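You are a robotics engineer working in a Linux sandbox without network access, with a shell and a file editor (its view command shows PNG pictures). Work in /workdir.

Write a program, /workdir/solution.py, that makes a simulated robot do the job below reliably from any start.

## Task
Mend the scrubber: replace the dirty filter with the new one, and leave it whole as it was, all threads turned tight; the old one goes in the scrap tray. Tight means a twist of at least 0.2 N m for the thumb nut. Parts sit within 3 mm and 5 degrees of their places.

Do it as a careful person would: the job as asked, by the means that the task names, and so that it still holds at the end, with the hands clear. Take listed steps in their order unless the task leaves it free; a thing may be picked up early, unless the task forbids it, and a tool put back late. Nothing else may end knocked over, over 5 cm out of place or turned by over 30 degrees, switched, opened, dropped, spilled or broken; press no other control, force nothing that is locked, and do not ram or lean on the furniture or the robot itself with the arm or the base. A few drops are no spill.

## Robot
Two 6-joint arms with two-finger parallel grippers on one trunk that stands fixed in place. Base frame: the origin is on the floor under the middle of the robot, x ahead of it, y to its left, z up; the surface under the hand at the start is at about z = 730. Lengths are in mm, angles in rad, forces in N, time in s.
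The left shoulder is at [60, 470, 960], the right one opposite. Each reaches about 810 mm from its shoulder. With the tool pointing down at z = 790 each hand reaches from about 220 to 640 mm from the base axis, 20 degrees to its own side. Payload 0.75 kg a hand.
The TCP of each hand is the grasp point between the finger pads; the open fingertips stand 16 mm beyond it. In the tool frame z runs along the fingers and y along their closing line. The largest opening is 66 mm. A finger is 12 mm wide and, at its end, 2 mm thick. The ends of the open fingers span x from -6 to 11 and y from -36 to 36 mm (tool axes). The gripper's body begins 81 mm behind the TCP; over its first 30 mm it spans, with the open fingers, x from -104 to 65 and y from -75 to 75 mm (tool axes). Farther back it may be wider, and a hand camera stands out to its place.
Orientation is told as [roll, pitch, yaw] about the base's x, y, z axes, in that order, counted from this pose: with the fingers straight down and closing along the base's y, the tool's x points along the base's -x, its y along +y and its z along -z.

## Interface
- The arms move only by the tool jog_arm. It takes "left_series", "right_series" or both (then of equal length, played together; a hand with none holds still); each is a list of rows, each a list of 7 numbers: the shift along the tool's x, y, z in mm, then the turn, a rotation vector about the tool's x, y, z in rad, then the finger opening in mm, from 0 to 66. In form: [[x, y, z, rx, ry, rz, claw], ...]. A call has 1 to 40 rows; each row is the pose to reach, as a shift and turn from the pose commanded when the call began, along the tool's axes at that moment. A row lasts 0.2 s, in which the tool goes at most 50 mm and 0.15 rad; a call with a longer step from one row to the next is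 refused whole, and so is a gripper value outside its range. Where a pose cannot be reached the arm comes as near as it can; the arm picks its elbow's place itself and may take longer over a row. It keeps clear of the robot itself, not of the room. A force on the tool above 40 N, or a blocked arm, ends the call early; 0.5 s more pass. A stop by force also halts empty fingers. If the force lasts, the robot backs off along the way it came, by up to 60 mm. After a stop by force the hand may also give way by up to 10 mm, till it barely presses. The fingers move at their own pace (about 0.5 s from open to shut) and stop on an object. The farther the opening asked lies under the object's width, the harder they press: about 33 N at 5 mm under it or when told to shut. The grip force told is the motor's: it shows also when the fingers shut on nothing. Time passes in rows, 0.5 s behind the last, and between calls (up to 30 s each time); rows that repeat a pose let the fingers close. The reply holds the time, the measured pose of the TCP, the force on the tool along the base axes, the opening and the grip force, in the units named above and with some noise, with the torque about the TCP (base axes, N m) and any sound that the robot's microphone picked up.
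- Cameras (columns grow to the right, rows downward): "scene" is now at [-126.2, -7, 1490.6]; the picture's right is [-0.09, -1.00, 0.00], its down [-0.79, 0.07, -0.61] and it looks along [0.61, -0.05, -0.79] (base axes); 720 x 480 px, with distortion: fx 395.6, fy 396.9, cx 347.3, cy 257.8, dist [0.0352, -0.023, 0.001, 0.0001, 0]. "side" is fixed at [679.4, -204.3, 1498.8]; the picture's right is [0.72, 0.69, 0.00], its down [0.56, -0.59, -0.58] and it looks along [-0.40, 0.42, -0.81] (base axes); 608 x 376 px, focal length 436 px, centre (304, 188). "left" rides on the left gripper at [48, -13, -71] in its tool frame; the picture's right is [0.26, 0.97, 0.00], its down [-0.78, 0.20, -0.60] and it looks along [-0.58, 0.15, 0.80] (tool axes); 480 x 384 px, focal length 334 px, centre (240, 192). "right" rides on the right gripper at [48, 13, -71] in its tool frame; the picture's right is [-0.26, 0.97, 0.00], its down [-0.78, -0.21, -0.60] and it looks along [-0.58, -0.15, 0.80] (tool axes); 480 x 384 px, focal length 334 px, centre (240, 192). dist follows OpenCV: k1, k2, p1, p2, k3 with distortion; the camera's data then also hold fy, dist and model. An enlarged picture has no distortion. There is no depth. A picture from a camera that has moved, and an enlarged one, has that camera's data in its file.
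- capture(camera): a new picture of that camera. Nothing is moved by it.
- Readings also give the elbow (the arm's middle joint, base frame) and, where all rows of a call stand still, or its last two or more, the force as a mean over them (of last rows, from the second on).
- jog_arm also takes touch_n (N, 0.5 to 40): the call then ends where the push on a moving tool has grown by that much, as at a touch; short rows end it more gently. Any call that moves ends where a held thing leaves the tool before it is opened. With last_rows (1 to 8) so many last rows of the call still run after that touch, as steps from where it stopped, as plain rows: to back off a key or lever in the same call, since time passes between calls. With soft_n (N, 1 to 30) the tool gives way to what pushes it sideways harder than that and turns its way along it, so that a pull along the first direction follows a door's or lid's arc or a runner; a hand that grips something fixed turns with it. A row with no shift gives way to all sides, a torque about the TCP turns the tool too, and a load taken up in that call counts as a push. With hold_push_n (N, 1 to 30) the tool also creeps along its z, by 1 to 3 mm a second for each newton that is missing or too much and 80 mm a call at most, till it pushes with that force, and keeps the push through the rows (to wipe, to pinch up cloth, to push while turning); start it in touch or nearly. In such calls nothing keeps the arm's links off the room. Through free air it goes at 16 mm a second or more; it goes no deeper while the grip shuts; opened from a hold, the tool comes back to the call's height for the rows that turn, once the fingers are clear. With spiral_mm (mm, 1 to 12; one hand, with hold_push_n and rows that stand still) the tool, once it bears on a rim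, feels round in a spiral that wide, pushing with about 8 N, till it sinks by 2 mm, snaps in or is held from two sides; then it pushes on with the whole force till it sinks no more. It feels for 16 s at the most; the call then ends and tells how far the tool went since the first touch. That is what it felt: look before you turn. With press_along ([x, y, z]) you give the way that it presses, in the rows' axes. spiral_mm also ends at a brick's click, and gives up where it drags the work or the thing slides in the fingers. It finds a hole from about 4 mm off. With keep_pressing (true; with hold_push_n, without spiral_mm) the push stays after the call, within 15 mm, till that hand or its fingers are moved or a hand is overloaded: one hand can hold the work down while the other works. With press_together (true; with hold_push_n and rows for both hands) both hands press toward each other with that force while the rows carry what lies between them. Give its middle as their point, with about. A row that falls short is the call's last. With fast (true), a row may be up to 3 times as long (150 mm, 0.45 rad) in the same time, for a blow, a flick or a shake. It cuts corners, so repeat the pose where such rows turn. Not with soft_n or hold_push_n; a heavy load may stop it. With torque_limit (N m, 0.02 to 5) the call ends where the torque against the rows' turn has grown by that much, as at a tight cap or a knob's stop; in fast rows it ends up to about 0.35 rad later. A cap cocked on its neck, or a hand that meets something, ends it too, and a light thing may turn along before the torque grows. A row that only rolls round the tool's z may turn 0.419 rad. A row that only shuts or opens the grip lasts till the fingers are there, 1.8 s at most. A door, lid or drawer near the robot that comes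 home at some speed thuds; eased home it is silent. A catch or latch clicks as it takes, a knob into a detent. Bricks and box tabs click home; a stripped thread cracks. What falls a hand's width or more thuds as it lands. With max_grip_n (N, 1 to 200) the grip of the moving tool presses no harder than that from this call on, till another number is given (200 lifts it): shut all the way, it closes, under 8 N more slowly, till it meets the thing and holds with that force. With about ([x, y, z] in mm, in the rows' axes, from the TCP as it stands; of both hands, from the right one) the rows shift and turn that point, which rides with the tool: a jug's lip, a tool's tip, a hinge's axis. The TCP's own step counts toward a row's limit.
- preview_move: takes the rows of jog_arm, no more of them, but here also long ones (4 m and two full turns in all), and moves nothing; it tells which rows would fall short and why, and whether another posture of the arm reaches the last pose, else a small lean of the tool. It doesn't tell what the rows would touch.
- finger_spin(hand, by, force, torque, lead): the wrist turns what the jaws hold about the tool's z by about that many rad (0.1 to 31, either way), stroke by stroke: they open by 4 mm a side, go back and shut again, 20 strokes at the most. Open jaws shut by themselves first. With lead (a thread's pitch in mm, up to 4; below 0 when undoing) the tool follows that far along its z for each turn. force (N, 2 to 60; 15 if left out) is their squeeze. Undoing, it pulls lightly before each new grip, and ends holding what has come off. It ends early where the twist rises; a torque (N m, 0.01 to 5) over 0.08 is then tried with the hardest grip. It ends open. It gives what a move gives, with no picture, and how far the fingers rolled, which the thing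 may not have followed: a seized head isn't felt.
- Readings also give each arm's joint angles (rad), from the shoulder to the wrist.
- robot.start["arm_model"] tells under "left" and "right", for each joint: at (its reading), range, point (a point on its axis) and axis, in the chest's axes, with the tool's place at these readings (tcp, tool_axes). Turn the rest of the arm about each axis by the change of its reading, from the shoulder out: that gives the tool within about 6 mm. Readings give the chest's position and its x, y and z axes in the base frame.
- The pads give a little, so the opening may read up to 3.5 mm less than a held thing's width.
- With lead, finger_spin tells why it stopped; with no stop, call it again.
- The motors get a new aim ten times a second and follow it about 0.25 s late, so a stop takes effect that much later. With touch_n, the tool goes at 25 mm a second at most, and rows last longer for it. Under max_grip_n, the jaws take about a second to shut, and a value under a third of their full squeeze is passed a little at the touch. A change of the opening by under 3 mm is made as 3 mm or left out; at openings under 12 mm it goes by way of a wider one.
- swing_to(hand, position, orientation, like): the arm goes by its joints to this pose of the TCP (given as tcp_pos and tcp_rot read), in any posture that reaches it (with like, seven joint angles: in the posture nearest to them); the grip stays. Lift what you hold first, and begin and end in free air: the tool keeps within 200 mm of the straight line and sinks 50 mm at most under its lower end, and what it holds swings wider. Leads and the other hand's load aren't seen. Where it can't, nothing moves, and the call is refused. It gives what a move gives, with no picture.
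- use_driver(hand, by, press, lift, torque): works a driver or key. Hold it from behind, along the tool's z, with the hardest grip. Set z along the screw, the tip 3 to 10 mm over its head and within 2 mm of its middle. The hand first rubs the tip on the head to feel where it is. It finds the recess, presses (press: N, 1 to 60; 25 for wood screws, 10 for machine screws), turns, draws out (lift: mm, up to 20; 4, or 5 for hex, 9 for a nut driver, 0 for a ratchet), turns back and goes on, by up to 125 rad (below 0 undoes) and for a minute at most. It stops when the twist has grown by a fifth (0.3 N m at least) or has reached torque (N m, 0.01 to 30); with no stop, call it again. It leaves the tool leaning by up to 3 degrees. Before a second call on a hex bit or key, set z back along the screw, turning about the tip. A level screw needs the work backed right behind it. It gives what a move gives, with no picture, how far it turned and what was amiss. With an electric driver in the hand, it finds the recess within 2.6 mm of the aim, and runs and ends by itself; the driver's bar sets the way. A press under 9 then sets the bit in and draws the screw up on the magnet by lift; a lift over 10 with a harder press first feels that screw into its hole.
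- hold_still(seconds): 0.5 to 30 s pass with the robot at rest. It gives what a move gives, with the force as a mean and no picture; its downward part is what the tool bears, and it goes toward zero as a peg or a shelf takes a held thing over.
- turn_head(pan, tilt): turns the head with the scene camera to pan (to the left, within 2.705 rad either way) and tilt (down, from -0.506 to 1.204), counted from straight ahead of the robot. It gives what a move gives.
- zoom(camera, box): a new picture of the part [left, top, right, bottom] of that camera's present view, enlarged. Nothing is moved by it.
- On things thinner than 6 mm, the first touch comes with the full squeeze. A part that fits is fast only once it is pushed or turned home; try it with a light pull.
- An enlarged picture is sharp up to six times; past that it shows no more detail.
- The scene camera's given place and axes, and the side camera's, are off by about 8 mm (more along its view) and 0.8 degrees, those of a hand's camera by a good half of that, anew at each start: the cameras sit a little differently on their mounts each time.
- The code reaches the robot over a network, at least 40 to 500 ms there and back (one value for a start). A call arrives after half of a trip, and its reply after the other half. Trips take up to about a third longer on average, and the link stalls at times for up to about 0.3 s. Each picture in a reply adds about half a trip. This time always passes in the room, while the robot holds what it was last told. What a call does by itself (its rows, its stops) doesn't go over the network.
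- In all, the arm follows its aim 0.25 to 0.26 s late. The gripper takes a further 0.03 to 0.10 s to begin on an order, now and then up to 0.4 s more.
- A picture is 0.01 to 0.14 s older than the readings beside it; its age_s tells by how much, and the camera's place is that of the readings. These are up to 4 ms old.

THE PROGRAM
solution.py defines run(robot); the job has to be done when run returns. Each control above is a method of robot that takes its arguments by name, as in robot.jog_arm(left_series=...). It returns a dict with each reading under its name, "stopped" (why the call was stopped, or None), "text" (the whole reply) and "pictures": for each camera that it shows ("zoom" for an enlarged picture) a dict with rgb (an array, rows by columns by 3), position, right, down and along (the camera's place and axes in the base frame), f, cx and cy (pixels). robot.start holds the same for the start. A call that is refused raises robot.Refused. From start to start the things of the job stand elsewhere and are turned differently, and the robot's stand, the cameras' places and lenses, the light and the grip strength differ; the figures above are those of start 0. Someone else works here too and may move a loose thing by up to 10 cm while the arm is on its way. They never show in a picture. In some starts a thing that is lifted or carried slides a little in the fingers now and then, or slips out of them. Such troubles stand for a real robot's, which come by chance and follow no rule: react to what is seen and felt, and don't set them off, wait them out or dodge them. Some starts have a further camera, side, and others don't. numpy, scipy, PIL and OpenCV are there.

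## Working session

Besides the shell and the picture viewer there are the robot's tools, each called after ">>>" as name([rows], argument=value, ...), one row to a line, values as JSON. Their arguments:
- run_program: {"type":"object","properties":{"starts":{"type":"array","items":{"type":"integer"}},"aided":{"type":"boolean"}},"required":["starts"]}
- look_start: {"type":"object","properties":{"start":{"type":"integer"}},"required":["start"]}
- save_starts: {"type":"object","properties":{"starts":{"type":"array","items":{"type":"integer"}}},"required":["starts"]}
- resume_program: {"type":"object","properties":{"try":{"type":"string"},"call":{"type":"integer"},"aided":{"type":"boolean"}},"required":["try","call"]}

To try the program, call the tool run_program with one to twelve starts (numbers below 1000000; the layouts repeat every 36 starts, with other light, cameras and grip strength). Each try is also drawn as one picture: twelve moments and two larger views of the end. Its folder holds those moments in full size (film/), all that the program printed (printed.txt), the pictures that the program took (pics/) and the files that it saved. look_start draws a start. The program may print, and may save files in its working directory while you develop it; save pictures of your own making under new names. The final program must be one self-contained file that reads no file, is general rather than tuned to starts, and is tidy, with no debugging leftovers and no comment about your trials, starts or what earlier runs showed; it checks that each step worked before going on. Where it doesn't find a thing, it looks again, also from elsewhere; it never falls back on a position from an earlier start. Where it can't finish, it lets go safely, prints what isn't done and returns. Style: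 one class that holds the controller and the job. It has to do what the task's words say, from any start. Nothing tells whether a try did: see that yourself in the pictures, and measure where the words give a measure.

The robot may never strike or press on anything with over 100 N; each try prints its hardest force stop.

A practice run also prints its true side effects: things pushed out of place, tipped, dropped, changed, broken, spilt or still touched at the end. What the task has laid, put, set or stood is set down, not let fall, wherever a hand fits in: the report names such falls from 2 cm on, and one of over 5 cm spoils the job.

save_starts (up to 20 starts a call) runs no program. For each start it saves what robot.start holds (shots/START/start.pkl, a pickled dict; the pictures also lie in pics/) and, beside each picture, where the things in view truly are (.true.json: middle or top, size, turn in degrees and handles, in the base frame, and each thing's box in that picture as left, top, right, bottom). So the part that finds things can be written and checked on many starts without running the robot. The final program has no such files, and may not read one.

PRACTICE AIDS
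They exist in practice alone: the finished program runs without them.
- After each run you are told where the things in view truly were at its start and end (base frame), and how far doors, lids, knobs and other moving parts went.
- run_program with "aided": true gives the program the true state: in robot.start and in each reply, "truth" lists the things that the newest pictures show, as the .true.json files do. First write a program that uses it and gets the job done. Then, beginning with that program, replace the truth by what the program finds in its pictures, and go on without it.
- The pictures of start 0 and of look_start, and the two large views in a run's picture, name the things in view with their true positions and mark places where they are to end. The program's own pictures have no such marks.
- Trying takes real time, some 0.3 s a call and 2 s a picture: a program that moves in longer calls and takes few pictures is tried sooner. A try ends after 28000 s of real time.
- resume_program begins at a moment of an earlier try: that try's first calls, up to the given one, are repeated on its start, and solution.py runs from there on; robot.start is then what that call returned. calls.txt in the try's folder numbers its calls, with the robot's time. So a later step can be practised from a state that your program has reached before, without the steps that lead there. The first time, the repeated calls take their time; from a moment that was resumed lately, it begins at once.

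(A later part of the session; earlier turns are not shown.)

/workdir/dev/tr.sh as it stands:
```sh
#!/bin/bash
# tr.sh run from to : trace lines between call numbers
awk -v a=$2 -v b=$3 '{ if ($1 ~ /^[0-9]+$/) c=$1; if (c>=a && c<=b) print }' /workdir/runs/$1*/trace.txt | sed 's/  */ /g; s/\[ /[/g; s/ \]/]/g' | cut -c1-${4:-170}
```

```bash
cd /workdir/dev && cat raw.py && python raw.py 021_start114 172 193; python raw.py 021_start114 269 276
```

```text
from dbg import *
import sys
run,a,b=sys.argv[1],int(sys.argv[2]),int(sys.argv[3]); off=int(sys.argv[4]) if len(sys.argv)>4 else 0
L=[l for l in log(run) if l[0]!='fit']
for i,(n,arg,r) in enumerate(L,1+off):
    if a<=i<=b and n=='jog_arm':
        h='left' if 'left_series' in arg else 'right'; rows=arg[h+'_series']
        extra=[l for l in r['text'].split('\n') if not l.startswith(('left_','right_','time','chest','head','left joints','right joints'))]
        print(i,len(rows),np.round(rows[-1][:3],1),np.round(np.array(rows[-1][3:6])*1000),'q',r[h+'_joint angles'],r[h+'_tcp_pos'],r[h+'_wrist_force'],' | '.join(extra)[:200])
172 1 [-2.7 -0.7  9.1] [  7. -16.   1.] q [0.927, 1.065, 0.0, 0.506, -0.044, 1.52, -2.751] [427.8, -5.7, 853.8] [0.2, 0.4, -1.0] 
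173 3 [-2.9  3.  13.4] [  2. -15.   4.] q [0.929, 1.072, 0.0, 0.497, -0.044, 1.524, -2.747] [426.9, -6.7, 852.5] [-6.5, 8.7, -1.0] 
174 3 [-2.  -0.4  5.7] [  3. -13.   1.] q [0.929, 1.084, 0.0, 0.492, -0.04, 1.525, -2.752] [426.1, -6.6, 846.6] [-7.0, 9.2, -0.1] 
175 3 [-0.9 -0.7  0. ] [ 2. -5. -2.] q [0.929, 1.096, 0.0, 0.483, -0.038, 1.536, -2.752] [424.6, -5.5, 841.4] [2.8, -3.1, 0.8] 
176 1 [0. 0. 0.] [0. 0. 0.] q [0.93, 1.1, 0.0, 0.483, -0.04, 1.543, -2.751] [423.9, -4.4, 840.5] [-6.1, 10.7, -3.4] 
177 14 [0. 0. 0.] [  0.   0. 782.] q [0.927, 1.101, 0.0, 0.485, -0.04, 1.534, 2.747] [425.6, -3.9, 838.3] [1.6, -1.3, 0.5] 
178 1 [ 1.  -0.8 -5.2] [ 4.  9. -1.] q [0.927, 1.101, 0.0, 0.485, -0.04, 1.538, 2.754] [425.3, -3.6, 838.8] [-1.5, 2.6, -2.4] 
179 1 [0. 0. 0.] [0. 0. 0.] q [0.927, 1.101, 0.0, 0.485, -0.038, 1.538, 2.754] [424.9, -4.0, 838.7] [-1.7, 1.7, -1.2] 
180 3 [  4.8  -3.2 -28.5] [18. 44. -2.] q [0.929, 1.07, 0.0, 0.496, -0.037, 1.531, 2.754] [426.0, -6.3, 854.5] [5.1, -6.6, -1.4] 
181 14 [0. 0. 0.] [   0.    0. -779.] q [0.929, 1.051, 0.0, 0.508, -0.038, 1.524, -2.737] [426.2, -7.2, 861.5] [-1.1, 3.2, -2.7] 
183 1 [-3.1 -0.8 12. ] [  8. -18.   1.] q [0.929, 1.052, 0.0, 0.504, -0.038, 1.524, -2.747] [426.7, -8.0, 862.2] [3.6, -4.7, 1.0] 
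184 3 [-5.  -0.6 19.3] [ 18. -29.   4.] q [0.932, 1.08, 0.0, 0.492, -0.044, 1.534, -2.751] [424.6, -5.8, 849.1] [-6.7, 9.0, -0.5] 
185 3 [ 1.8 -0.6  2.7] [-8.  3. -8.] q [0.932, 1.089, 0.0, 0.496, -0.038, 1.518, -2.751] [424.8, -7.6, 842.3] [2.9, -4.6, 2.1] 
186 3 [-2.1 -1.6  0. ] [  6. -11.  -4.] q [0.93, 1.089, 0.0, 0.497, -0.04, 1.527, -2.745] [423.7, -5.6, 842.0] [1.4, -1.7, 0.3] 
187 1 [0. 0. 0.] [0. 0. 0.] q [0.929, 1.084, 0.0, 0.518, -0.037, 1.522, -2.749] [423.1, -3.1, 838.5] [-6.1, 6.6, -1.4] 
188 1 [0. 0. 0.] [0. 0. 0.] q [0.929, 1.084, 0.0, 0.517, -0.037, 1.522, -2.749] [423.2, -3.2, 838.6] [-2.5, 3.5, -0.7] 
189 1 [-1.2 -0.6 -1.5] [ 0. -1.  4.] q [0.929, 1.086, 0.0, 0.522, -0.037, 1.52, -2.749] [423.0, -2.7, 836.8] [6.0, -9.4, 4.3] 
190 3 [  5.6   2.7 -23. ] [-16.  55.   3.] q [0.929, 1.051, 0.0, 0.562, -0.04, 1.487, -2.745] [424.4, -3.9, 845.2] [4.9, -4.8, -0.9] 
191 3 [ 0.9  1.1 -0. ] [-2.  6.  4.] q [0.932, 1.045, 0.0, 0.567, -0.045, 1.477, -2.747] [425.0, -5.8, 847.1] [7.1, -7.9, 0.3] 
192 1 [0. 0. 0.] [0. 0. 0.] q [0.932, 1.031, 0.0, 0.576, -0.047, 1.47, -2.752] [425.7, -6.6, 852.6] [2.3, -3.6, -1.2] 
193 11 [  4.1  -0.9 -48.5] [-16.  38.  -4.] q [0.932, 0.991, 0.0, 0.518, -0.045, 1.546, -2.752] [424.8, -6.9, 894.0] [5.7, -6.2, -0.8] 
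269 1 [-3.6 -0.6 17.6] [  9. -21.   2.] q [0.932, 1.058, 0.0, 0.508, -0.047, 1.515, -2.752] [426.9, -8.3, 857.5] [3.2, -4.2, 0.5] 
270 3 [-4.7 -0.2 12.2] [  6. -28.  -0.] q [0.932, 1.061, 0.0, 0.518, -0.045, 1.513, -2.752] [425.0, -6.8, 851.7] [-2.8, 3.8, 0.9] 
271 3 [-0.9 -0.6  0. ] [ 2. -5. -1.] q [0.932, 1.07, 0.0, 0.51, -0.042, 1.525, -2.754] [423.8, -5.7, 849.9] [2.3, -3.4, 1.5] 
272 1 [0. 0. 0.] [0. 0. 0.] q [0.932, 1.072, 0.0, 0.508, -0.045, 1.531, -2.752] [423.5, -4.7, 849.2] [-6.9, 9.6, 0.4] 
273 6 [0. 0. 0.] [   -0.    -0. -2147.] q [0.934, 1.073, 0.0, 0.501, -0.042, 1.536, -0.616] [422.2, -6.2, 849.7] [-7.2, 8.7, -0.5] 
274 1 [-0.5  0.7 -5.7] [-4. -6. -0.] q [0.934, 1.077, 0.0, 0.504, -0.044, 1.531, -0.602] [422.4, -6.4, 847.6] [4.7, -6.9, 3.7] 
275 1 [0. 0. 0.] [0. 0. 0.] q [0.934, 1.075, 0.0, 0.515, -0.044, 1.524, -0.602] [421.8, -5.6, 844.6] [5.0, -6.0, 0.9] 
276 3 [ -3.5   3.9 -26.1] [-25. -36.  -2.] q [0.935, 1.063, 0.0, 0.497, -0.044, 1.538, -0.602] [423.4, -7.4, 858.0] [6.3, -8.5, -1.3] 
```

```bash
cd /workdir/dev && ./tr.sh 021_start110 255 377 150 | grep -v sight
```

```text
257 t376 settle 2 True [-0.2 0.5 -0.9 0.2 -0. -0.1]
258 t378 roll J7 -2.753 gap 25.4 8.8 F [1.8, -1.7, 6.5] M 0.02 [381.8 45. 851.]
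259 t381 roll J7 2.737 gap 25.7 10.6 F [0.6, -0.8, 1.7] M -0.14 [383.1 44.6 851.8]
262 t384 lift 1 0.3
264 t387 rise 5.29 exp 5.87 #68 0.50 [0.3 0.7 -0.6 0. -0. 0.]
268 t392 settle 3 True [0.4 0.6 1.2 -0.3 -0.2 0.]
269 t394 roll J7 -2.746 gap 25.4 8.0 F [-4.0, 4.3, 0.9] M -0.01 [380.4 45.7 850.3]
270 t397 STOP row 11 (left hand): the held thing left the tool
270 t397 TRUE base 382,84,788,-90,3; fan 383,83,817,-90,3; cart 382,84,798,-90,3; old 381,84,778,-90,3; nut 384,48,837,100,3
>>> Trying again: the left hand was stopped.
271 t400 TRUE base 380,85,785,-90,0; fan 379,84,815,-90,0; cart 379,84,796,-90,0; old 379,84,776,-90,0; nut 380,49,835,100,0
271 t400 move [374.5 44.3 891.6] [-1.1 -1.1 -1.5 0.1 0.4 1.] [-0.6, 0.6, -2.9]
273 t402 ===== 2 take off the right nut
277 t412 settle 2 True [-0.4 0.3 -0.1 -1. -0.5 0.2]
279 t412 rise 5.36 exp 6.44 #74 0.52 [-0.4 0.2 -1.1 0. 0.1 0.]
281 t415 settle 1 True [0.2 0.3 -0.4 0.1 -0.3 -0.]
282 t416 roll J7 -2.752 gap 25.4 8.9 F [6.0, -6.0, -0.6] M -0.05 [381.5 44.9 851.9]
284 t418 TRUE nut 380,49,836,111,0
284 t418 roll J7 -1.778 gap 25.7 9.7 F [0.3, -1.3, 3.0] M -0.07 [378.3 41.9 851.4]
287 t421 lift 1 1.1
289 t423 rise 6.15 exp 6.60 #76 0.51 [-0.1 0.3 -0.4 -0.2 0. -0.]
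292 t427 settle 2 True [0.4 -0.4 -0.5 0.6 0.3 0.]
293 t428 roll J7 -0.002 gap 24.8 33.0 F [-0.1, 0.7, 5.4] M -0.01 [384.3 43.9 851.5]
294 t429 TRUE nut 381,48,840,111,0
294 t429 lift 1 -1.9
295 t429 hold right nut True #77 0.48 [0.7 0.3 -0.7 0.1 2.3 0.] [-1.2 -0.3 -1.6 0.2 3.2 0.]
296 t433 TRUE nut 383,47,838,111,2
296 t433 move press [386.5 42.2 853.8] [-2.3 1.7 -7.3 0.8 0.8 0.] [1.6, -2.3, 11.1]
298 t435 TRUE nut 388,45,834,101,42
299 t436 lift 1 0.3
301 t438 rise None exp 5.00 #80 0.20 [0.5 -0.5 2.3 -0.1 0.1 0.]
>>> Trying again: the right nut is not seen on its stud.
303 t443 move [384.5 44.4 898.7] [1.2 -1.3 0.9 -0.2 -0.2 0.] [-0.3, 0.6, -3.5]
305 t448 ===== 2 take off the right nut
309 t459 settle 2 True [0.7 -0.2 0.2 -0.9 -1.1 0.1]
311 t459 rise None exp 5.00 #86 0.28 [2. -1. 3. 0.1 0.2 0.]
>>> Trying again: the right nut is not on its stud.
313 t465 move [382.8 45.1 901.] [0. -1.5 1.9 -0.5 -0.2 -0.1] [-1.6, 1.8, -3.2]
313 t465 ===== 2 take off the right nut
315 t470 spots right nut 0.13 [383. 39.4 822.3] y-90 t0.0; 0.06 [383.3 83.1 821.7] y-90 t0.0; 0.05 [361.9 54.1 822.2] y-90 t0.0
317 t472 look left right nut False #90 0.23 [-4.2 4.6 -0.3 -0.2 -0.2 0.] [383.8 115.3 828.2] y-90 t0.0
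319 t474 look left right nut True #91 0.32 [-4.2 4.5 -0.2 0.4 -0.3 -0.] [387.9 47.6 828.] y-90 t0.0
321 t477 look left right nut True #92 0.42 [-0. -0.7 0. -0.1 0.3 -0.] [387.2 47.6 828.1] y-90 t0.0
323 t480 look left right nut True #93 0.36 [-5.5 8. 0.8 -0.2 -0. 0.] [391.1 44.9 823.1] y-90 t0.0
325 t483 look left right nut True #94 0.39 [-0.6 0.5 -1.6 -0.2 -0.1 0.] [391.6 45.5 821.5] y-90 t0.0
325 t483 plan right nut left 0 [1.4 0. 21.8] [391.6 45.5 821.5] y-45 t0.0
327 t486 look left right nut True #95 0.48 [-27.6 18.7 -4.8 -0.3 0.2 0.] [385.5 78.3 816.7] y-45 t0.0
328 t488 settle 1 True [1.3 0.7 0.6 0. -0.1 -0.]
329 t488 look left right nut True #96 0.41 [0.9 -0.3 -2.8 0.3 -0. 0.] [386. 77.4 813.9] y-45 t0.0
330 t490 settle 1 True [0.5 -0.6 -0.8 -0.1 -0.1 -0.]
331 t492 move [387.1 76.7 837.9] [-0.1 -0.2 -1.2 -0. -0. 0.] [1.3, -1.8, 7.7]
332 t493 roll J7 0.042 gap 0.0 25.9 F [0.6, -0.4, 7.6] M 0.0 [388.3 77.2 838.]
>>> Trying again: the fingers did not close on the right nut.
333 t496 move [388. 78.2 875.1] [0.4 -1. 2.8 -0.3 -0.1 0.1] [-1.5, 0.8, -3.5]
333 t496 ===== 2 take off the right nut
333 t496 plan right nut left 0 [1.4 0. 21.8] [386. 77.4 813.9] y-45 t0.0
335 t498 look left right nut True #97 0.53 [-0.9 -0.1 1.6 -0. 0.5 0.] [385.2 78. 815.5] y-45 t0.0
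337 t501 settle 2 True [-0.5 -0.3 -0.6 0.3 0.3 -0.2]
338 t501 look left right nut True #98 0.44 [-0.2 -0. 1. -0.1 0. 0.] [385.1 78.1 816.5] y-45 t0.0
339 t504 move [386.4 75.4 839.4] [-0.3 1.7 -0.1 -0.1 -0.1 0.2] [0.7, -0.3, 2.1]
340 t506 settle 1 True [0.2 0.9 0.3 -0.2 -0.1 0.2]
341 t507 TRUE fan 381,86,815,-90,0; nut 386,-12,751,130,53
341 t507 roll J7 0.045 gap 0.0 25.1 F [-1.1, 1.0, 3.8] M -0.01 [385. 76.7 838.1]
>>> Trying again: the fingers did not close on the right nut.
342 t509 TRUE nut 382,-21,745,131,0
342 t509 move [384.7 78.6 879.2] [0.3 -1.9 -1.2 -0.1 -0.2 -0.1] [-1.2, 1.5, -2.0]
342 t509 ===== 2 take off the right nut
342 t509 plan right nut left 0 [1.4 0. 21.8] [385.1 78.1 816.5] y-45 t0.0
344 t511 look left right nut True #99 0.48 [1.7 2.6 -4.8 0.1 -0.8 -0.] [388.1 78.8 811.7] y-45 t0.0
346 t515 settle 2 True [-0.5 1.2 3.4 0.2 0.4 0.]
347 t515 look left right nut True #100 0.46 [-1.1 -0.3 -8.8 -0.2 0.7 0.] [387.1 79.3 802.9] y-45 t0.0
348 t516 settle 1 True [-0.9 1.6 -4.2 -0.1 -0.1 0.2]
349 t519 move [389.2 77.6 838.] [-1. 0.7 -12.3 0.4 0.1 -0.] [-2.7, 1.8, 21.3]
351 t522 STOP row 3 (left hand): the force on the tool passed its limit at 41 N (the readings are from after the stop)
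351 t522 TRUE cart 381,84,796,-90,0
>>> Trying again: the left hand was stopped.
353 t525 move [389. 77.2 879.8] [0.3 -0.2 -1.7 0. 0.1 0.] [0.3, -0.7, -3.2]
353 t525 ===== 2 take off the right nut
353 t525 plan right nut left 0 [1.4 0. 21.8] [387.1 79.3 802.9] y-90 t0.0
355 t528 look left right nut True #101 0.39 [8.3 -0.8 -4.8 0.1 0.7 0.] [386.3 71. 798.2] y-90 t0.0
358 t533 settle 3 True [-0.1 0.5 3. -0.2 -0.3 -0.2]
359 t533 look left right nut True #102 0.53 [-4.9 0.1 1.3 0.4 -0.1 -0.] [386.4 75.9 799.5] y-90 t0.0
360 t535 settle 1 True [-1.1 1.1 0.7 -0.9 -0.4 0.2]
361 t537 TRUE fan 381,84,815,-90,0
361 t537 move [387.6 73.5 838.] [-1.2 1. -15.7 0.7 0.3 0.1] [-2.5, 4.4, 22.9]
363 t539 STOP row 3 (left hand): the force on the tool passed its limit at 44 N (the readings are from after the stop)
>>> Trying again: the left hand was stopped.
365 t542 move [387.1 73.5 879.] [0.5 -0.5 -0.8 0.4 0.2 0.1] [-1.2, 0.9, -3.0]
365 t542 ===== 2 take off the right nut
365 t542 plan right nut left 0 [1.4 0. 21.8] [386.4 75.9 799.5] y-90 t0.0
367 t544 look left right nut True #103 0.46 [6.7 0.1 -5.3 -0.3 0.4 0.] [386.5 69.2 794.2] y-90 t0.0
369 t548 settle 2 True [0.6 0.7 3.4 -0.1 0. -0.1]
370 t548 look left right nut True #104 0.49 [-5.5 0.2 5.4 0.3 -0.7 -0.] [386.7 74.7 799.7] y-90 t0.0
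371 t550 settle 1 True [0.1 1.7 4.8 -0.8 -0.5 0.3]
372 t551 move [387.9 71.3 838.1] [-1.1 2. -15.6 0.9 0.4 0.3] [-2.0, 3.3, 22.4]
374 t554 STOP row 3 (left hand): the force on the tool passed its limit at 40 N (the readings are from after the stop)
>>> Trying again: the left hand was stopped.
376 t557 move [387.5 71.5 879.] [0.1 -0.3 -0.7 0.4 0.3 -0.] [-1.9, 1.1, -3.5]
>>> Stopped because it went wrong too often. Not done: take off the right nut; take off the fan; take off the cartridge; lay the dirty filter in the s
>>> t 561.1 cpu 45
```

```bash
cd /workdir/dev && ./tr.sh 021_start110 289 297 190; python dbg.py 021_start110 75 77 78 80 91 95; cat ecc.py st.py
```

```text
289 t423 sight left True #75 0.58 [-0.2 -0.3 0.5 -0.2 -0.8 -0.2] s11 [382.8 80.6 738.7] -90.1 [-2 2 -2 31 -36 40] 
289 t423 rise 6.15 exp 6.60 #76 0.51 [-0.1 0.3 -0.4 -0.2 0. -0.]
292 t427 settle 2 True [0.4 -0.4 -0.5 0.6 0.3 0.]
293 t428 roll J7 -0.002 gap 24.8 33.0 F [-0.1, 0.7, 5.4] M -0.01 [384.3 43.9 851.5]
294 t429 TRUE nut 381,48,840,111,0
294 t429 lift 1 -1.9
295 t429 hold right nut True #77 0.48 [0.7 0.3 -0.7 0.1 2.3 0.] [-1.2 -0.3 -1.6 0.2 3.2 0.]
295 t429 sight left False #78 0.41 [0.9 0.3 -0.3 -0.1 -0.3 -0.4] s1 [382.8 80.6 738.7] -90.1 [-2 2 -2 31 -36 40] [37.1 1.1 9.4]
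296 t433 TRUE nut 383,47,838,111,2
296 t433 move press [386.5 42.2 853.8] [-2.3 1.7 -7.3 0.8 0.8 0.] [1.6, -2.3, 11.1]
from dbg import *
import sys
from st import strokes
def job(run):
    f=sorted(glob.glob('/workdir/runs/%s*/ck_*.pkl'%run),key=lambda g:int(g.split('_')[-1][:-4]))[2]
    j=Job.__new__(Job); vars(j).update(pickle.load(open(f,'rb'))[1]); return j
def qof(j,r):
    arm=j.left; turned=Rotation.from_euler('xyz',r['left_tcp_rot']).as_matrix()
    return j.joints_for(arm,frame(turned,r['left_tcp_pos'])@hanging(0),np.array(r['left_joint angles'])[JOINTS],0.001)
def rows(run):
    j=job(run); L=[l for l in log(run) if l[0]!='fit']; F=[f for f in fits(run) if len(f['shape']['solids'])==1 and f['shape']['solids'][0][1]==12.5 and 'q' in f['pic']]
    for s in strokes(run):
        if s[1]>20: continue
        f=[f for f in F if f['call']<s[0]][-1]
        if s[0]-f['call']>12: continue
        nut=j.tool(j.left,f['pic']['q'])@j.mount(j.left)@f['fit']['pose']
        c=apply(nut,(0,0,7)); k=max(i for i in range(s[0]-1) if L[i][0]=='jog_arm' and L[i][1].get('left_series',[[0]*7])[-1][6]>0)
        e=[apply(inv(j.tool(j.left,qof(j,L[i][2]))),c) for i in (k,k+1,s[0]-2,s[0]-1)]
        yield s,e
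if __name__=='__main__':
    A=[]
    for run in sys.argv[1:]:
        for s,e in rows(run):
            A.append(np.r_[e[0],e[1],e[2]])
            if s[12] or abs(s[3])>12 or np.hypot(*e[2][:2])>2.3: print(run[-3:],s[0],'d%.0f miss%.0f z%d tilt%d'%(s[2],s[3],s[4][2],s[7]),*[np.round(v,1) for v in e],'STOP'*s[12])
    A=np.array(A); print(len(A),A.mean(0),A.std(0),(A[:,3:6]-A[:,:3]).std(0),(A[:,6:9]-A[:,3:6]).std(0))
from dbg import *
import sys
def strokes(run):
    L=[l for l in log(run) if l[0]!='fit']; out=[]
    def nuts(r): return [t for t in r.get('truth',[]) if t['name']=='thumb nut']
    def base(r): return [t for t in r.get('truth',[]) if t['name']=='scrubber fan']
    for i in range(1,len(L)):
        n,a,r=L[i]; p=L[i-1][2]
        if n!='jog_arm' or 'left_series' not in a or 'left_joint angles' not in p: continue
        rows=np.array(a['left_series'])
        if rows[-1][6]>0 or abs(rows[:,:5]).max()>1e-6 or abs(rows[-1][5])<0.5: continue
        d=r['left_joint angles'][6]-p['left_joint angles'][6]
        tcp=np.array(p['left_tcp_pos'])
        if not nuts(p) or not nuts(r): continue
        a0=min(nuts(p),key=lambda t:np.linalg.norm(t['centre']-tcp)); a1=min(nuts(r),key=lambda t:np.linalg.norm(t['centre']-tcp))
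        miss=(np.degrees(d)-(a1['yaw']-a0['yaw'])+180)%360-180
        out.append((i+1,p['left_grasp_force'],np.degrees(d),miss,a0['centre'],a1['centre'],a0['tilt'],a1['tilt'],np.array(r['left_tcp_pos'])-tcp,p['left_wrist_force'][2],r['left_wrist_force'][2],r['left_moment'][2],bool(r.get('stopped'))))
    return out
if __name__=='__main__':
  for run in sys.argv[1:]:
    print(run)
    for s in strokes(run): print('%d g%.0f d%.0f miss%.0f z%d>%d dxy%d,%d tilt%d>%d hand%s Fz%.0f>%.0f M%.2f %s'%(s[0],s[1],s[2],s[3],s[4][2],s[5][2],s[5][0]-s[4][0],s[5][1]-s[4][1],s[6],s[7],np.round(s[8]).astype(int),s[9],s[10],s[11],'STOP'*s[12]))
```

View /tmp/a.png

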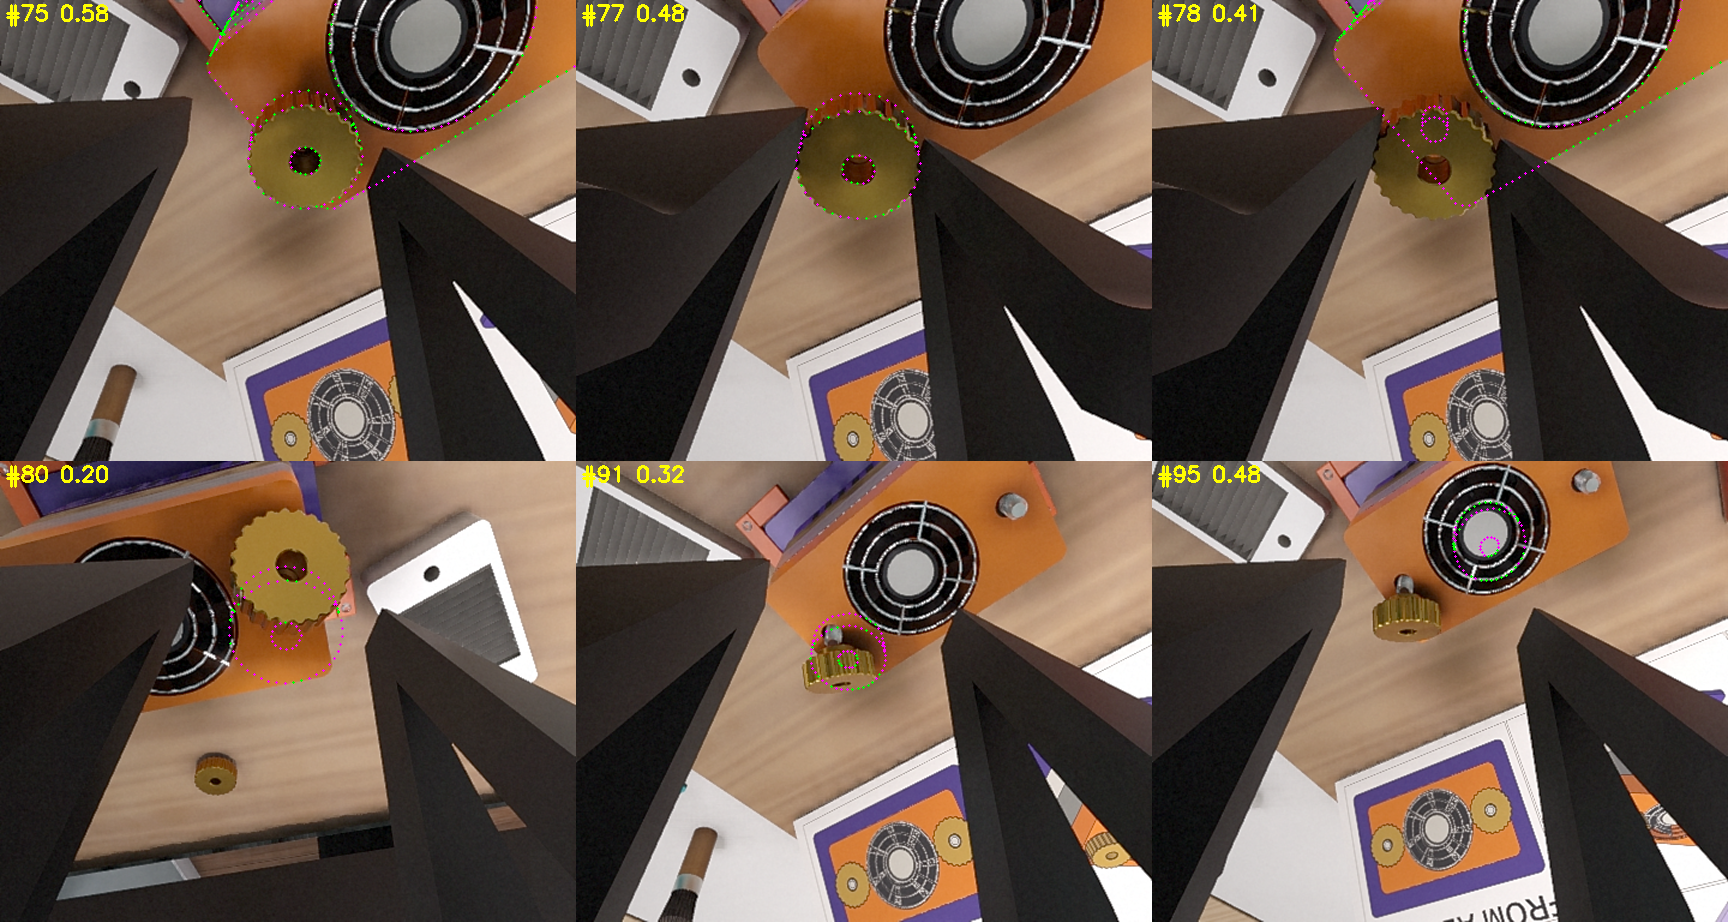

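```bash
cd /workdir/dev && ./tr.sh 021_start116 470 490 170; echo; ./tr.sh 021_start119 610 632 170; echo; ./tr.sh 021_start120 688 699 170; echo; ./tr.sh 021_start127 666 678 170
```

```text
472 t836 sight left True #127 0.74 [-0.5 -0.1 0.1 -0.2 0.7 -0.1] s4 [380.3 32.1 741.6] -90.9 [-3 -11 6 25 -9 -28] 
472 t836 ===== 9 tighten the left nut
472 t836 plan left nut left 0 [1.4 0. 21.8] [245.6 63.4 739.] y-91 t0.0
474 t840 look left left nut True #128 0.77 [0.4 -0.7 0.5 -0. -0.9 -0.] [244.9 63.7 740.8] y-91 t0.0
475 t844 settle 1 True [-0.6 -1.3 2.4 -0.2 -0. 0.1]
476 t844 look left left nut True #129 0.56 [-0. 0.2 -0.4 0.3 0.1 0.] [245. 64.1 741.2] y-91 t0.0
477 t846 move [245.4 62. 767.3] [-0.4 0.7 -3.3 0. 0.1 0.1] [-0.3, 0.5, 2.1]
486 t858 settle 9 False [-0.1 2.6 -10.9 0.7 0.3 -0.3]
>>> Trying again: the fingers did not come round the left nut.
488 t862 move [246.7 55.7 832.5] [-1.8 3.9 -17.6 1.4 0.7 0.2] [-0.1, 0.4, -3.8]
488 t862 ===== 9 tighten the left nut
488 t862 plan left nut left 0 [1.4 0. 21.8] [245. 64.1 741.2] y-91 t0.0
490 t864 look left left nut True #130 0.77 [1. -0.2 -1.6 0. -0.5 -0.] [244.7 63.8 740.9] y-91 t0.0

610 t981 ===== 10 tighten the right nut
610 t981 plan right nut left 0 [1.4 0. 21.8] [343.6 114.2 739.1] y-45 t0.0
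612 t987 look left right nut True #162 0.73 [5.4 -0.1 0.5 -0.4 -0.4 -0.] [346.5 111.1 741.4] y-45 t0.0
613 t990 settle 1 True [-0.3 -1.2 3.4 -0.5 -0.6 -0.2]
614 t990 look left right nut True #163 0.51 [-0.4 0.2 -0.2 -0. -0. -0.] [346.1 111.7 741.9] y-45 t0.0
615 t992 move [348.2 110.7 766.9] [-1.1 0. -2.2 -0. -0.1 0.1] [0.6, -0.7, 2.2]
627 t1008 settle 12 False [-0.6 1.1 -2.1 0.6 0.5 -0.1]
>>> Trying again: the fingers did not come round the right nut.
629 t1012 move [349. 109.7 807.6] [-1.4 -0. -1.7 0. -0.2 -0.] [-0.6, 0.7, -2.2]
631 t1015 sight left True #165 0.62 [-0.2 1.3 -0.6 1.4 -0.3 0.6] s42 [434.8 83.9 741.6] -90.6 [-1 -5 -4 -4 -13 -39] 
631 t1015 ===== 10 tighten the right nut
631 t1015 plan right nut left 0 [1.4 0. 21.8] [346.1 111.7 741.9] y-45 t0.0

688 t1157 TRUE nut 429,-1,832,41,0
688 t1157 roll J7 -2.735 gap 25.7 9.3 F [6.0, -8.2, 7.1] M 0.05 [433.2 -0.1 843.5]
692 t1163 lift 2 -0.5
694 t1167 sight left True #177 0.64 [-0.2 -0.1 -0.1 -0.1 -0.1 0.1] s1 [434.5 35.7 740.1] -90.5 [-11 1 -10 27 -5 -9] 
694 t1167 rise 1.78 exp 2.27 #178 0.56 [0.3 0.2 -0.5 -0.1 -0. -0.]
697 t1171 settle 2 True [-0.3 -0.2 -0.2 2.8 2.1 -0.1]
698 t1175 roll J7 2.744 gap 0.0 16.2 F [1.2, -0.8, 1.0] M 0.04 [435.6 0.2 857.]
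>>> Trying again: the fingers did not close on the right nut.
699 t1178 move [436.4 0.5 900.9] [-0.9 -0.3 -3.8 1.5 1.4 -0.2] [-1.1, 1.0, -2.4]

667 t980 TRUE nut 429,1,832,105,1
667 t980 roll J7 -2.737 gap 25.5 8.8 F [-7.6, 7.8, 0.8] M 0.03 [425.4 4.8 849.]
670 t983 lift 1 -1.1
672 t987 sight left True #178 0.66 [-0.4 -0.2 0.1 0. -0.1 -0.] s1 [427.4 39.4 741.1] -90.3 [21 -5 10 -67 10 23] 
672 t987 rise 1.28 exp 1.40 #179 0.62 [0.1 -0.1 -0.1 0.1 -0. 0.]
676 t992 settle 3 True [0.5 -1.4 0.3 0.3 0.2 -0.2]
677 t995 TRUE nut 430,-1,831,105,0
677 t995 roll J7 2.742 gap 0.0 6.9 F [6.3, -8.3, 0.5] M -0.04 [427.2 3.6 857.6]
>>> Trying again: the fingers did not close on the right nut.
678 t997 move [427.7 3.6 902.4] [-0.5 -0. -4.8 2.3 2. -0.1] [7.7, -10.8, 0.8]
```

```bash
cd /workdir/dev && ./tr.sh 021_start122 188 200 150; echo; ./tr.sh 021_start122 255 276 150; echo; ./tr.sh 021_start122 482 504 170; echo; ./tr.sh 021_start135 235 248 150; echo; ./tr.sh 021_start135 255 290 150| grep -v sight; echo; ./tr.sh 021_start140 174 183 150
```

```text
188 t271 sight left True #50 0.66 [0.2 -0.2 -0. -0.1 0.3 -0.4] s3 [424.6 35.7 738.7] -89.7 [-7 10 -16 -3 50 3] 
188 t271 rise 1.74 exp 1.02 #51 0.61 [-0. 0.6 0.7 -0.1 -0. -0.]
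195 t280 settle 6 True [1.4 -0.1 -1.8 0.8 0.6 0.1]
196 t282 roll J7 -2.749 gap 25.2 7.9 F [-1.9, 4.3, 0.4] M -0.02 [423.3 0.7 852.3]
197 t283 STOP row 1 (left hand): the held thing left the tool
197 t283 TRUE fan 430,34,815,-91,0
>>> Trying again: the left hand was stopped.
198 t286 move [422.7 -0.2 894.6] [0.2 -0.5 -1.8 1.3 1. -0.] [2.8, -4.4, -1.3]
200 t292 sight left True #53 0.66 [0.8 0.9 1. 0.2 0.4 -0.2] s5 [424.4 35.5 739.1] -89.8 [-7 7 -9 -1 46 2] 
200 t292 ===== 2 take off the right nut

255 t375 TRUE fan 428,36,816,-90,1; nut 429,0,835,20,1
255 t375 roll J7 2.737 gap 25.5 8.4 F [-6.5, 8.4, -1.0] M -0.02 [423.7 0.8 844.8]
259 t379 lift 2 2.3
261 t382 sight left True #66 0.60 [-0.5 0.1 0.2 0.3 0. -0.] s3 [423.6 36. 739.1] -89.6 [-8 6 -9 1 47 3] 
261 t382 rise 5.41 exp 5.38 #67 0.56 [-0.1 0.7 0. -0.1 -0.1 -0.]
274 t398 settle 12 False [2.9 -1.9 1.4 0. 0.1 0.]
>>> Trying again: the hand did not come round the right nut.
276 t401 move [421.2 0.3 895.6] [-1.4 2.2 -5.3 2.2 1.7 -0.] [-1.8, 2.3, -2.8]

483 t720 TRUE fan 428,36,843,-90,1
484 t721 TRUE fan 430,33,847,-90,2
485 t722 TRUE fan 429,35,846,-90,1
485 t722 settle 3 True [0.6 0.3 -0.2 -0.1 0.1 -0.1]
486 t724 TRUE fan 427,36,839,-90,0
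486 t724 dab [1.2 0.3 0.4 -0.3 -0. -0.] [-7.5, 8.7, 5.8] h 23.6
487 t725 TRUE fan 428,35,846,-90,1
487 t725 lift 1 -0.8
488 t725 hold fan True #140 0.74 [0. 0. -0. 0. 0.1 0.] [0.8 -0.1 -0.9 -0.2 0.7 -0.1]
489 t727 TRUE fan 427,34,848,-90,1
489 t727 settle 1 True [1.9 -0.4 -1. 0.1 -0.1 -0.1]
490 t728 TRUE fan 429,32,847,-90,2
492 t730 settle 2 True [0.3 -0.1 4.9 0.2 0.1 -0.]
493 t732 TRUE fan 429,36,828,-90,0
493 t732 dab [-0.5 -1.7 11.6 -0.3 -0.3 -0.] [-1.4, 1.0, 0.3] h 12.4
494 t735 TRUE base 430,35,785,-90,0; fan 431,34,825,-90,1
494 t735 move press [425.5 33.3 838.2] [-2.4 2.8 -17.3 0.6 0.6 -0.1] [-3.0, 2.1, 21.0]
495 t737 move press [425.6 33.2 838.2] [-2.4 2.9 -17.3 0.9 0.9 0.] [-9.7, 10.4, 14.3]
496 t740 move press [425.6 33.2 838.2] [-2.5 2.9 -17.4 1. 0.8 0.] [-6.1, 6.7, 14.5]
497 t742 move press [425.7 33. 838.1] [-2.6 3. -17.3 1. 0.8 -0.1] [-10.2, 10.7, 13.6]
498 t744 move press [425.8 32.9 838.1] [-2.7 3.1 -17.2 1. 0.7 -0.1] [-8.8, 9.6, 14.1]
499 t747 move press [425.9 32.9 838.1] [-2.8 3.2 -17.2 1. 0.7 0.] [-3.3, 3.3, 19.9]
500 t747 hold fan True #141 0.74 [-0.4 -0. 0.2 -0.1 1.5 0.] [0.5 -0.1 -0.7 -0.3 2.2 -0.1]
501 t749 TRUE fan 429,36,838,-90,1
501 t749 move [423.5 35.6 851.7] [-0.7 -0.3 0.4 -0.1 0.1 -0.1] [8.4, -10.8, -2.2]
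502 t750 TRUE fan 429,36,850,-90,0
502 t750 move [423.2 36.1 863.3] [-0.4 -0.7 2.4 -0.3 -0.2 0.4] [-0.7, -0.3, -3.4]
>>> Trying again: the fan sticks on the studs.
503 t753 TRUE fan 429,36,892,-91,1
503 t753 move [422.9 36.2 906.] [0.3 -0.1 -2.7 0.2 0.1 0.1] [0.7, -2.3, -2.1]
503 t753 ===== 8 fit the fan
504 t755 TRUE fan 430,35,867,-90,1

235 t410 sight left True #62 0.65 [-0. 0.5 -0. 0.1 0.3 0.1] s3 [432.8 38.6 739.1] -89.3 [-5 1 -3 -12 0 -47] 
235 t410 rise 6.08 exp 6.25 #63 0.55 [0. 0.8 -0.2 -0.1 -0.1 0.]
238 t414 settle 2 True [0.9 -0.3 1.5 1.1 1. -0.]
239 t416 roll J7 -2.747 gap 25.2 8.0 F [1.3, -0.2, -0.8] M -0.03 [431.9 3.9 854.9]
241 t420 TRUE fan 428,36,816,-90,1; cart 428,36,797,-90,1; nut 427,1,837,82,1
241 t420 roll J7 -0.583 gap 25.2 8.1 F [1.5, -0.5, 2.1] M -0.01 [430.6 2.7 854.2]
242 t420 TRUE fan 431,36,815,-90,0; cart 430,36,796,-90,0
243 t422 TRUE nut 425,4,835,70,58
244 t423 lift 1 -1.2
246 t424 sight left True #64 0.52 [-0.7 0.2 0.1 -0.6 -0.6 -0.5] s15 [433.1 39.4 739.] -89.5 [-4 2 -3 -14 -1 -43] 
246 t424 rise None exp 6.60 #65 0.21 [-0.2 0.5 0.1 -0.1 0. -0.]
>>> Trying again: the right nut is not seen on its stud.
248 t430 move [429.3 4.6 902.6] [1.2 -1.9 -0.6 1.7 1.4 -0.2] [4.8, -5.7, -1.6]

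255 t442 rise 9.6 exp 6.60 #71 0.31 [-1.3 -0.5 3. 0.1 -0.1 -0.]
258 t448 settle 2 True [1.4 -0.9 2.3 1.1 1.1 -0.5]
259 t450 TRUE nut 421,4,835,60,59
259 t450 roll J7 -2.749 gap 21.8 8.1 F [0.0, 2.5, 2.5] M 0.0 [432.4 5.2 847.8]
261 t452 roll J7 -2.731 gap 21.8 7.6 F [-6.9, 9.8, 0.5] M 0.01 [432.3 5.3 847.8]
262 t455 STOP row 1 (left hand): the held thing left the tool
262 t455 TRUE nut 413,8,829,92,0
>>> Trying again: the left hand was stopped.
263 t458 move [431.7 6.2 887.5] [0.8 -1.4 0. 1.5 1.2 -0.] [7.2, -7.5, -0.3]
265 t463 ===== 2 take off the right nut
268 t474 settle 1 True [0.5 -0.4 0.4 2.3 1.9 0.3]
270 t474 rise None exp 6.60 #77 0.25 [-2.4 -0.8 5.9 0.1 -0.2 0.]
>>> Trying again: the right nut is not on its stud.
272 t480 move [433.8 8.1 899.8] [0.7 -2.3 3.2 1.1 0.5 -0.1] [-0.7, -0.9, -2.7]
272 t480 ===== 2 take off the right nut
274 t486 spots right nut 0.09 [442.9 15.2 822.3] y-90 t0.0; 0.07 [416.8 20.1 822.5] y-90 t0.0
276 t488 look left right nut False #80 0.22 [-2.9 4.9 1.9 -0.4 0.1 -0.] [434.9 77.3 828.5] y-90 t0.0
278 t491 look left right nut False #81 0.23 [-11.1 7.2 -0.2 -0.2 0.3 0.] [434.9 5.3 828.5] y-90 t0.0
280 t493 look left right nut False #82 0.25 [0.3 0.6 -0.7 -0.3 0. -0.] [442.9 15.2 822.3] y-90 t0.0
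282 t495 look left right nut True #83 0.64 [6.7 1.1 1.8 -0.4 0.6 -0.] [417.9 13.5 824.4] y-90 t0.0
284 t499 look left right nut True #84 0.66 [0.8 0.5 -1.4 -0. 0.3 -0.] [418.4 12.6 822.9] y-90 t0.0
284 t499 plan right nut left 0 [1.4 0. 21.8] [418.4 12.6 822.9] y-45 t0.0
286 t502 look left right nut True #85 0.72 [-0.2 -0.5 0.4 -1. 0.3 -0.] [418. 12.4 823.3] y-45 t0.0
287 t505 settle 1 True [-0.4 0. -1.1 -0.1 -0.1 -0.]
288 t505 look left right nut True #86 0.52 [-0. 0.4 -0.9 0. -0.1 -0.] [418.2 12.7 822.4] y-45 t0.0
290 t508 settle 2 True [-0.1 1.2 -0.3 -0.3 -0.5 -0.]

174 t324 lift 1 -0.7
176 t328 sight left True #50 0.65 [0.7 -0. 0.3 -0.2 0.1 0.1] s3 [425. 32.5 738.8] -89.7 [-2 -3 2 19 9 -40] 
176 t328 rise 1.78 exp 1.89 #51 0.53 [-0.1 -0.6 -0.1 0. -0.2 -0.]
179 t332 settle 2 True [0.5 -0.2 0.5 1.5 1. 0.2]
180 t334 roll J7 -2.751 gap 25.2 8.5 F [-1.9, 6.2, 0.1] M -0.01 [424.6 -3.1 853.3]
181 t336 STOP row 1 (left hand): the held thing left the tool
181 t336 TRUE nut 430,-1,831,-148,0
>>> Trying again: the left hand was stopped.
182 t340 move [428.1 -0.4 898.8] [1.5 0.8 -3.9 1.9 1.1 0.] [7.1, -9.8, 0.8]
```

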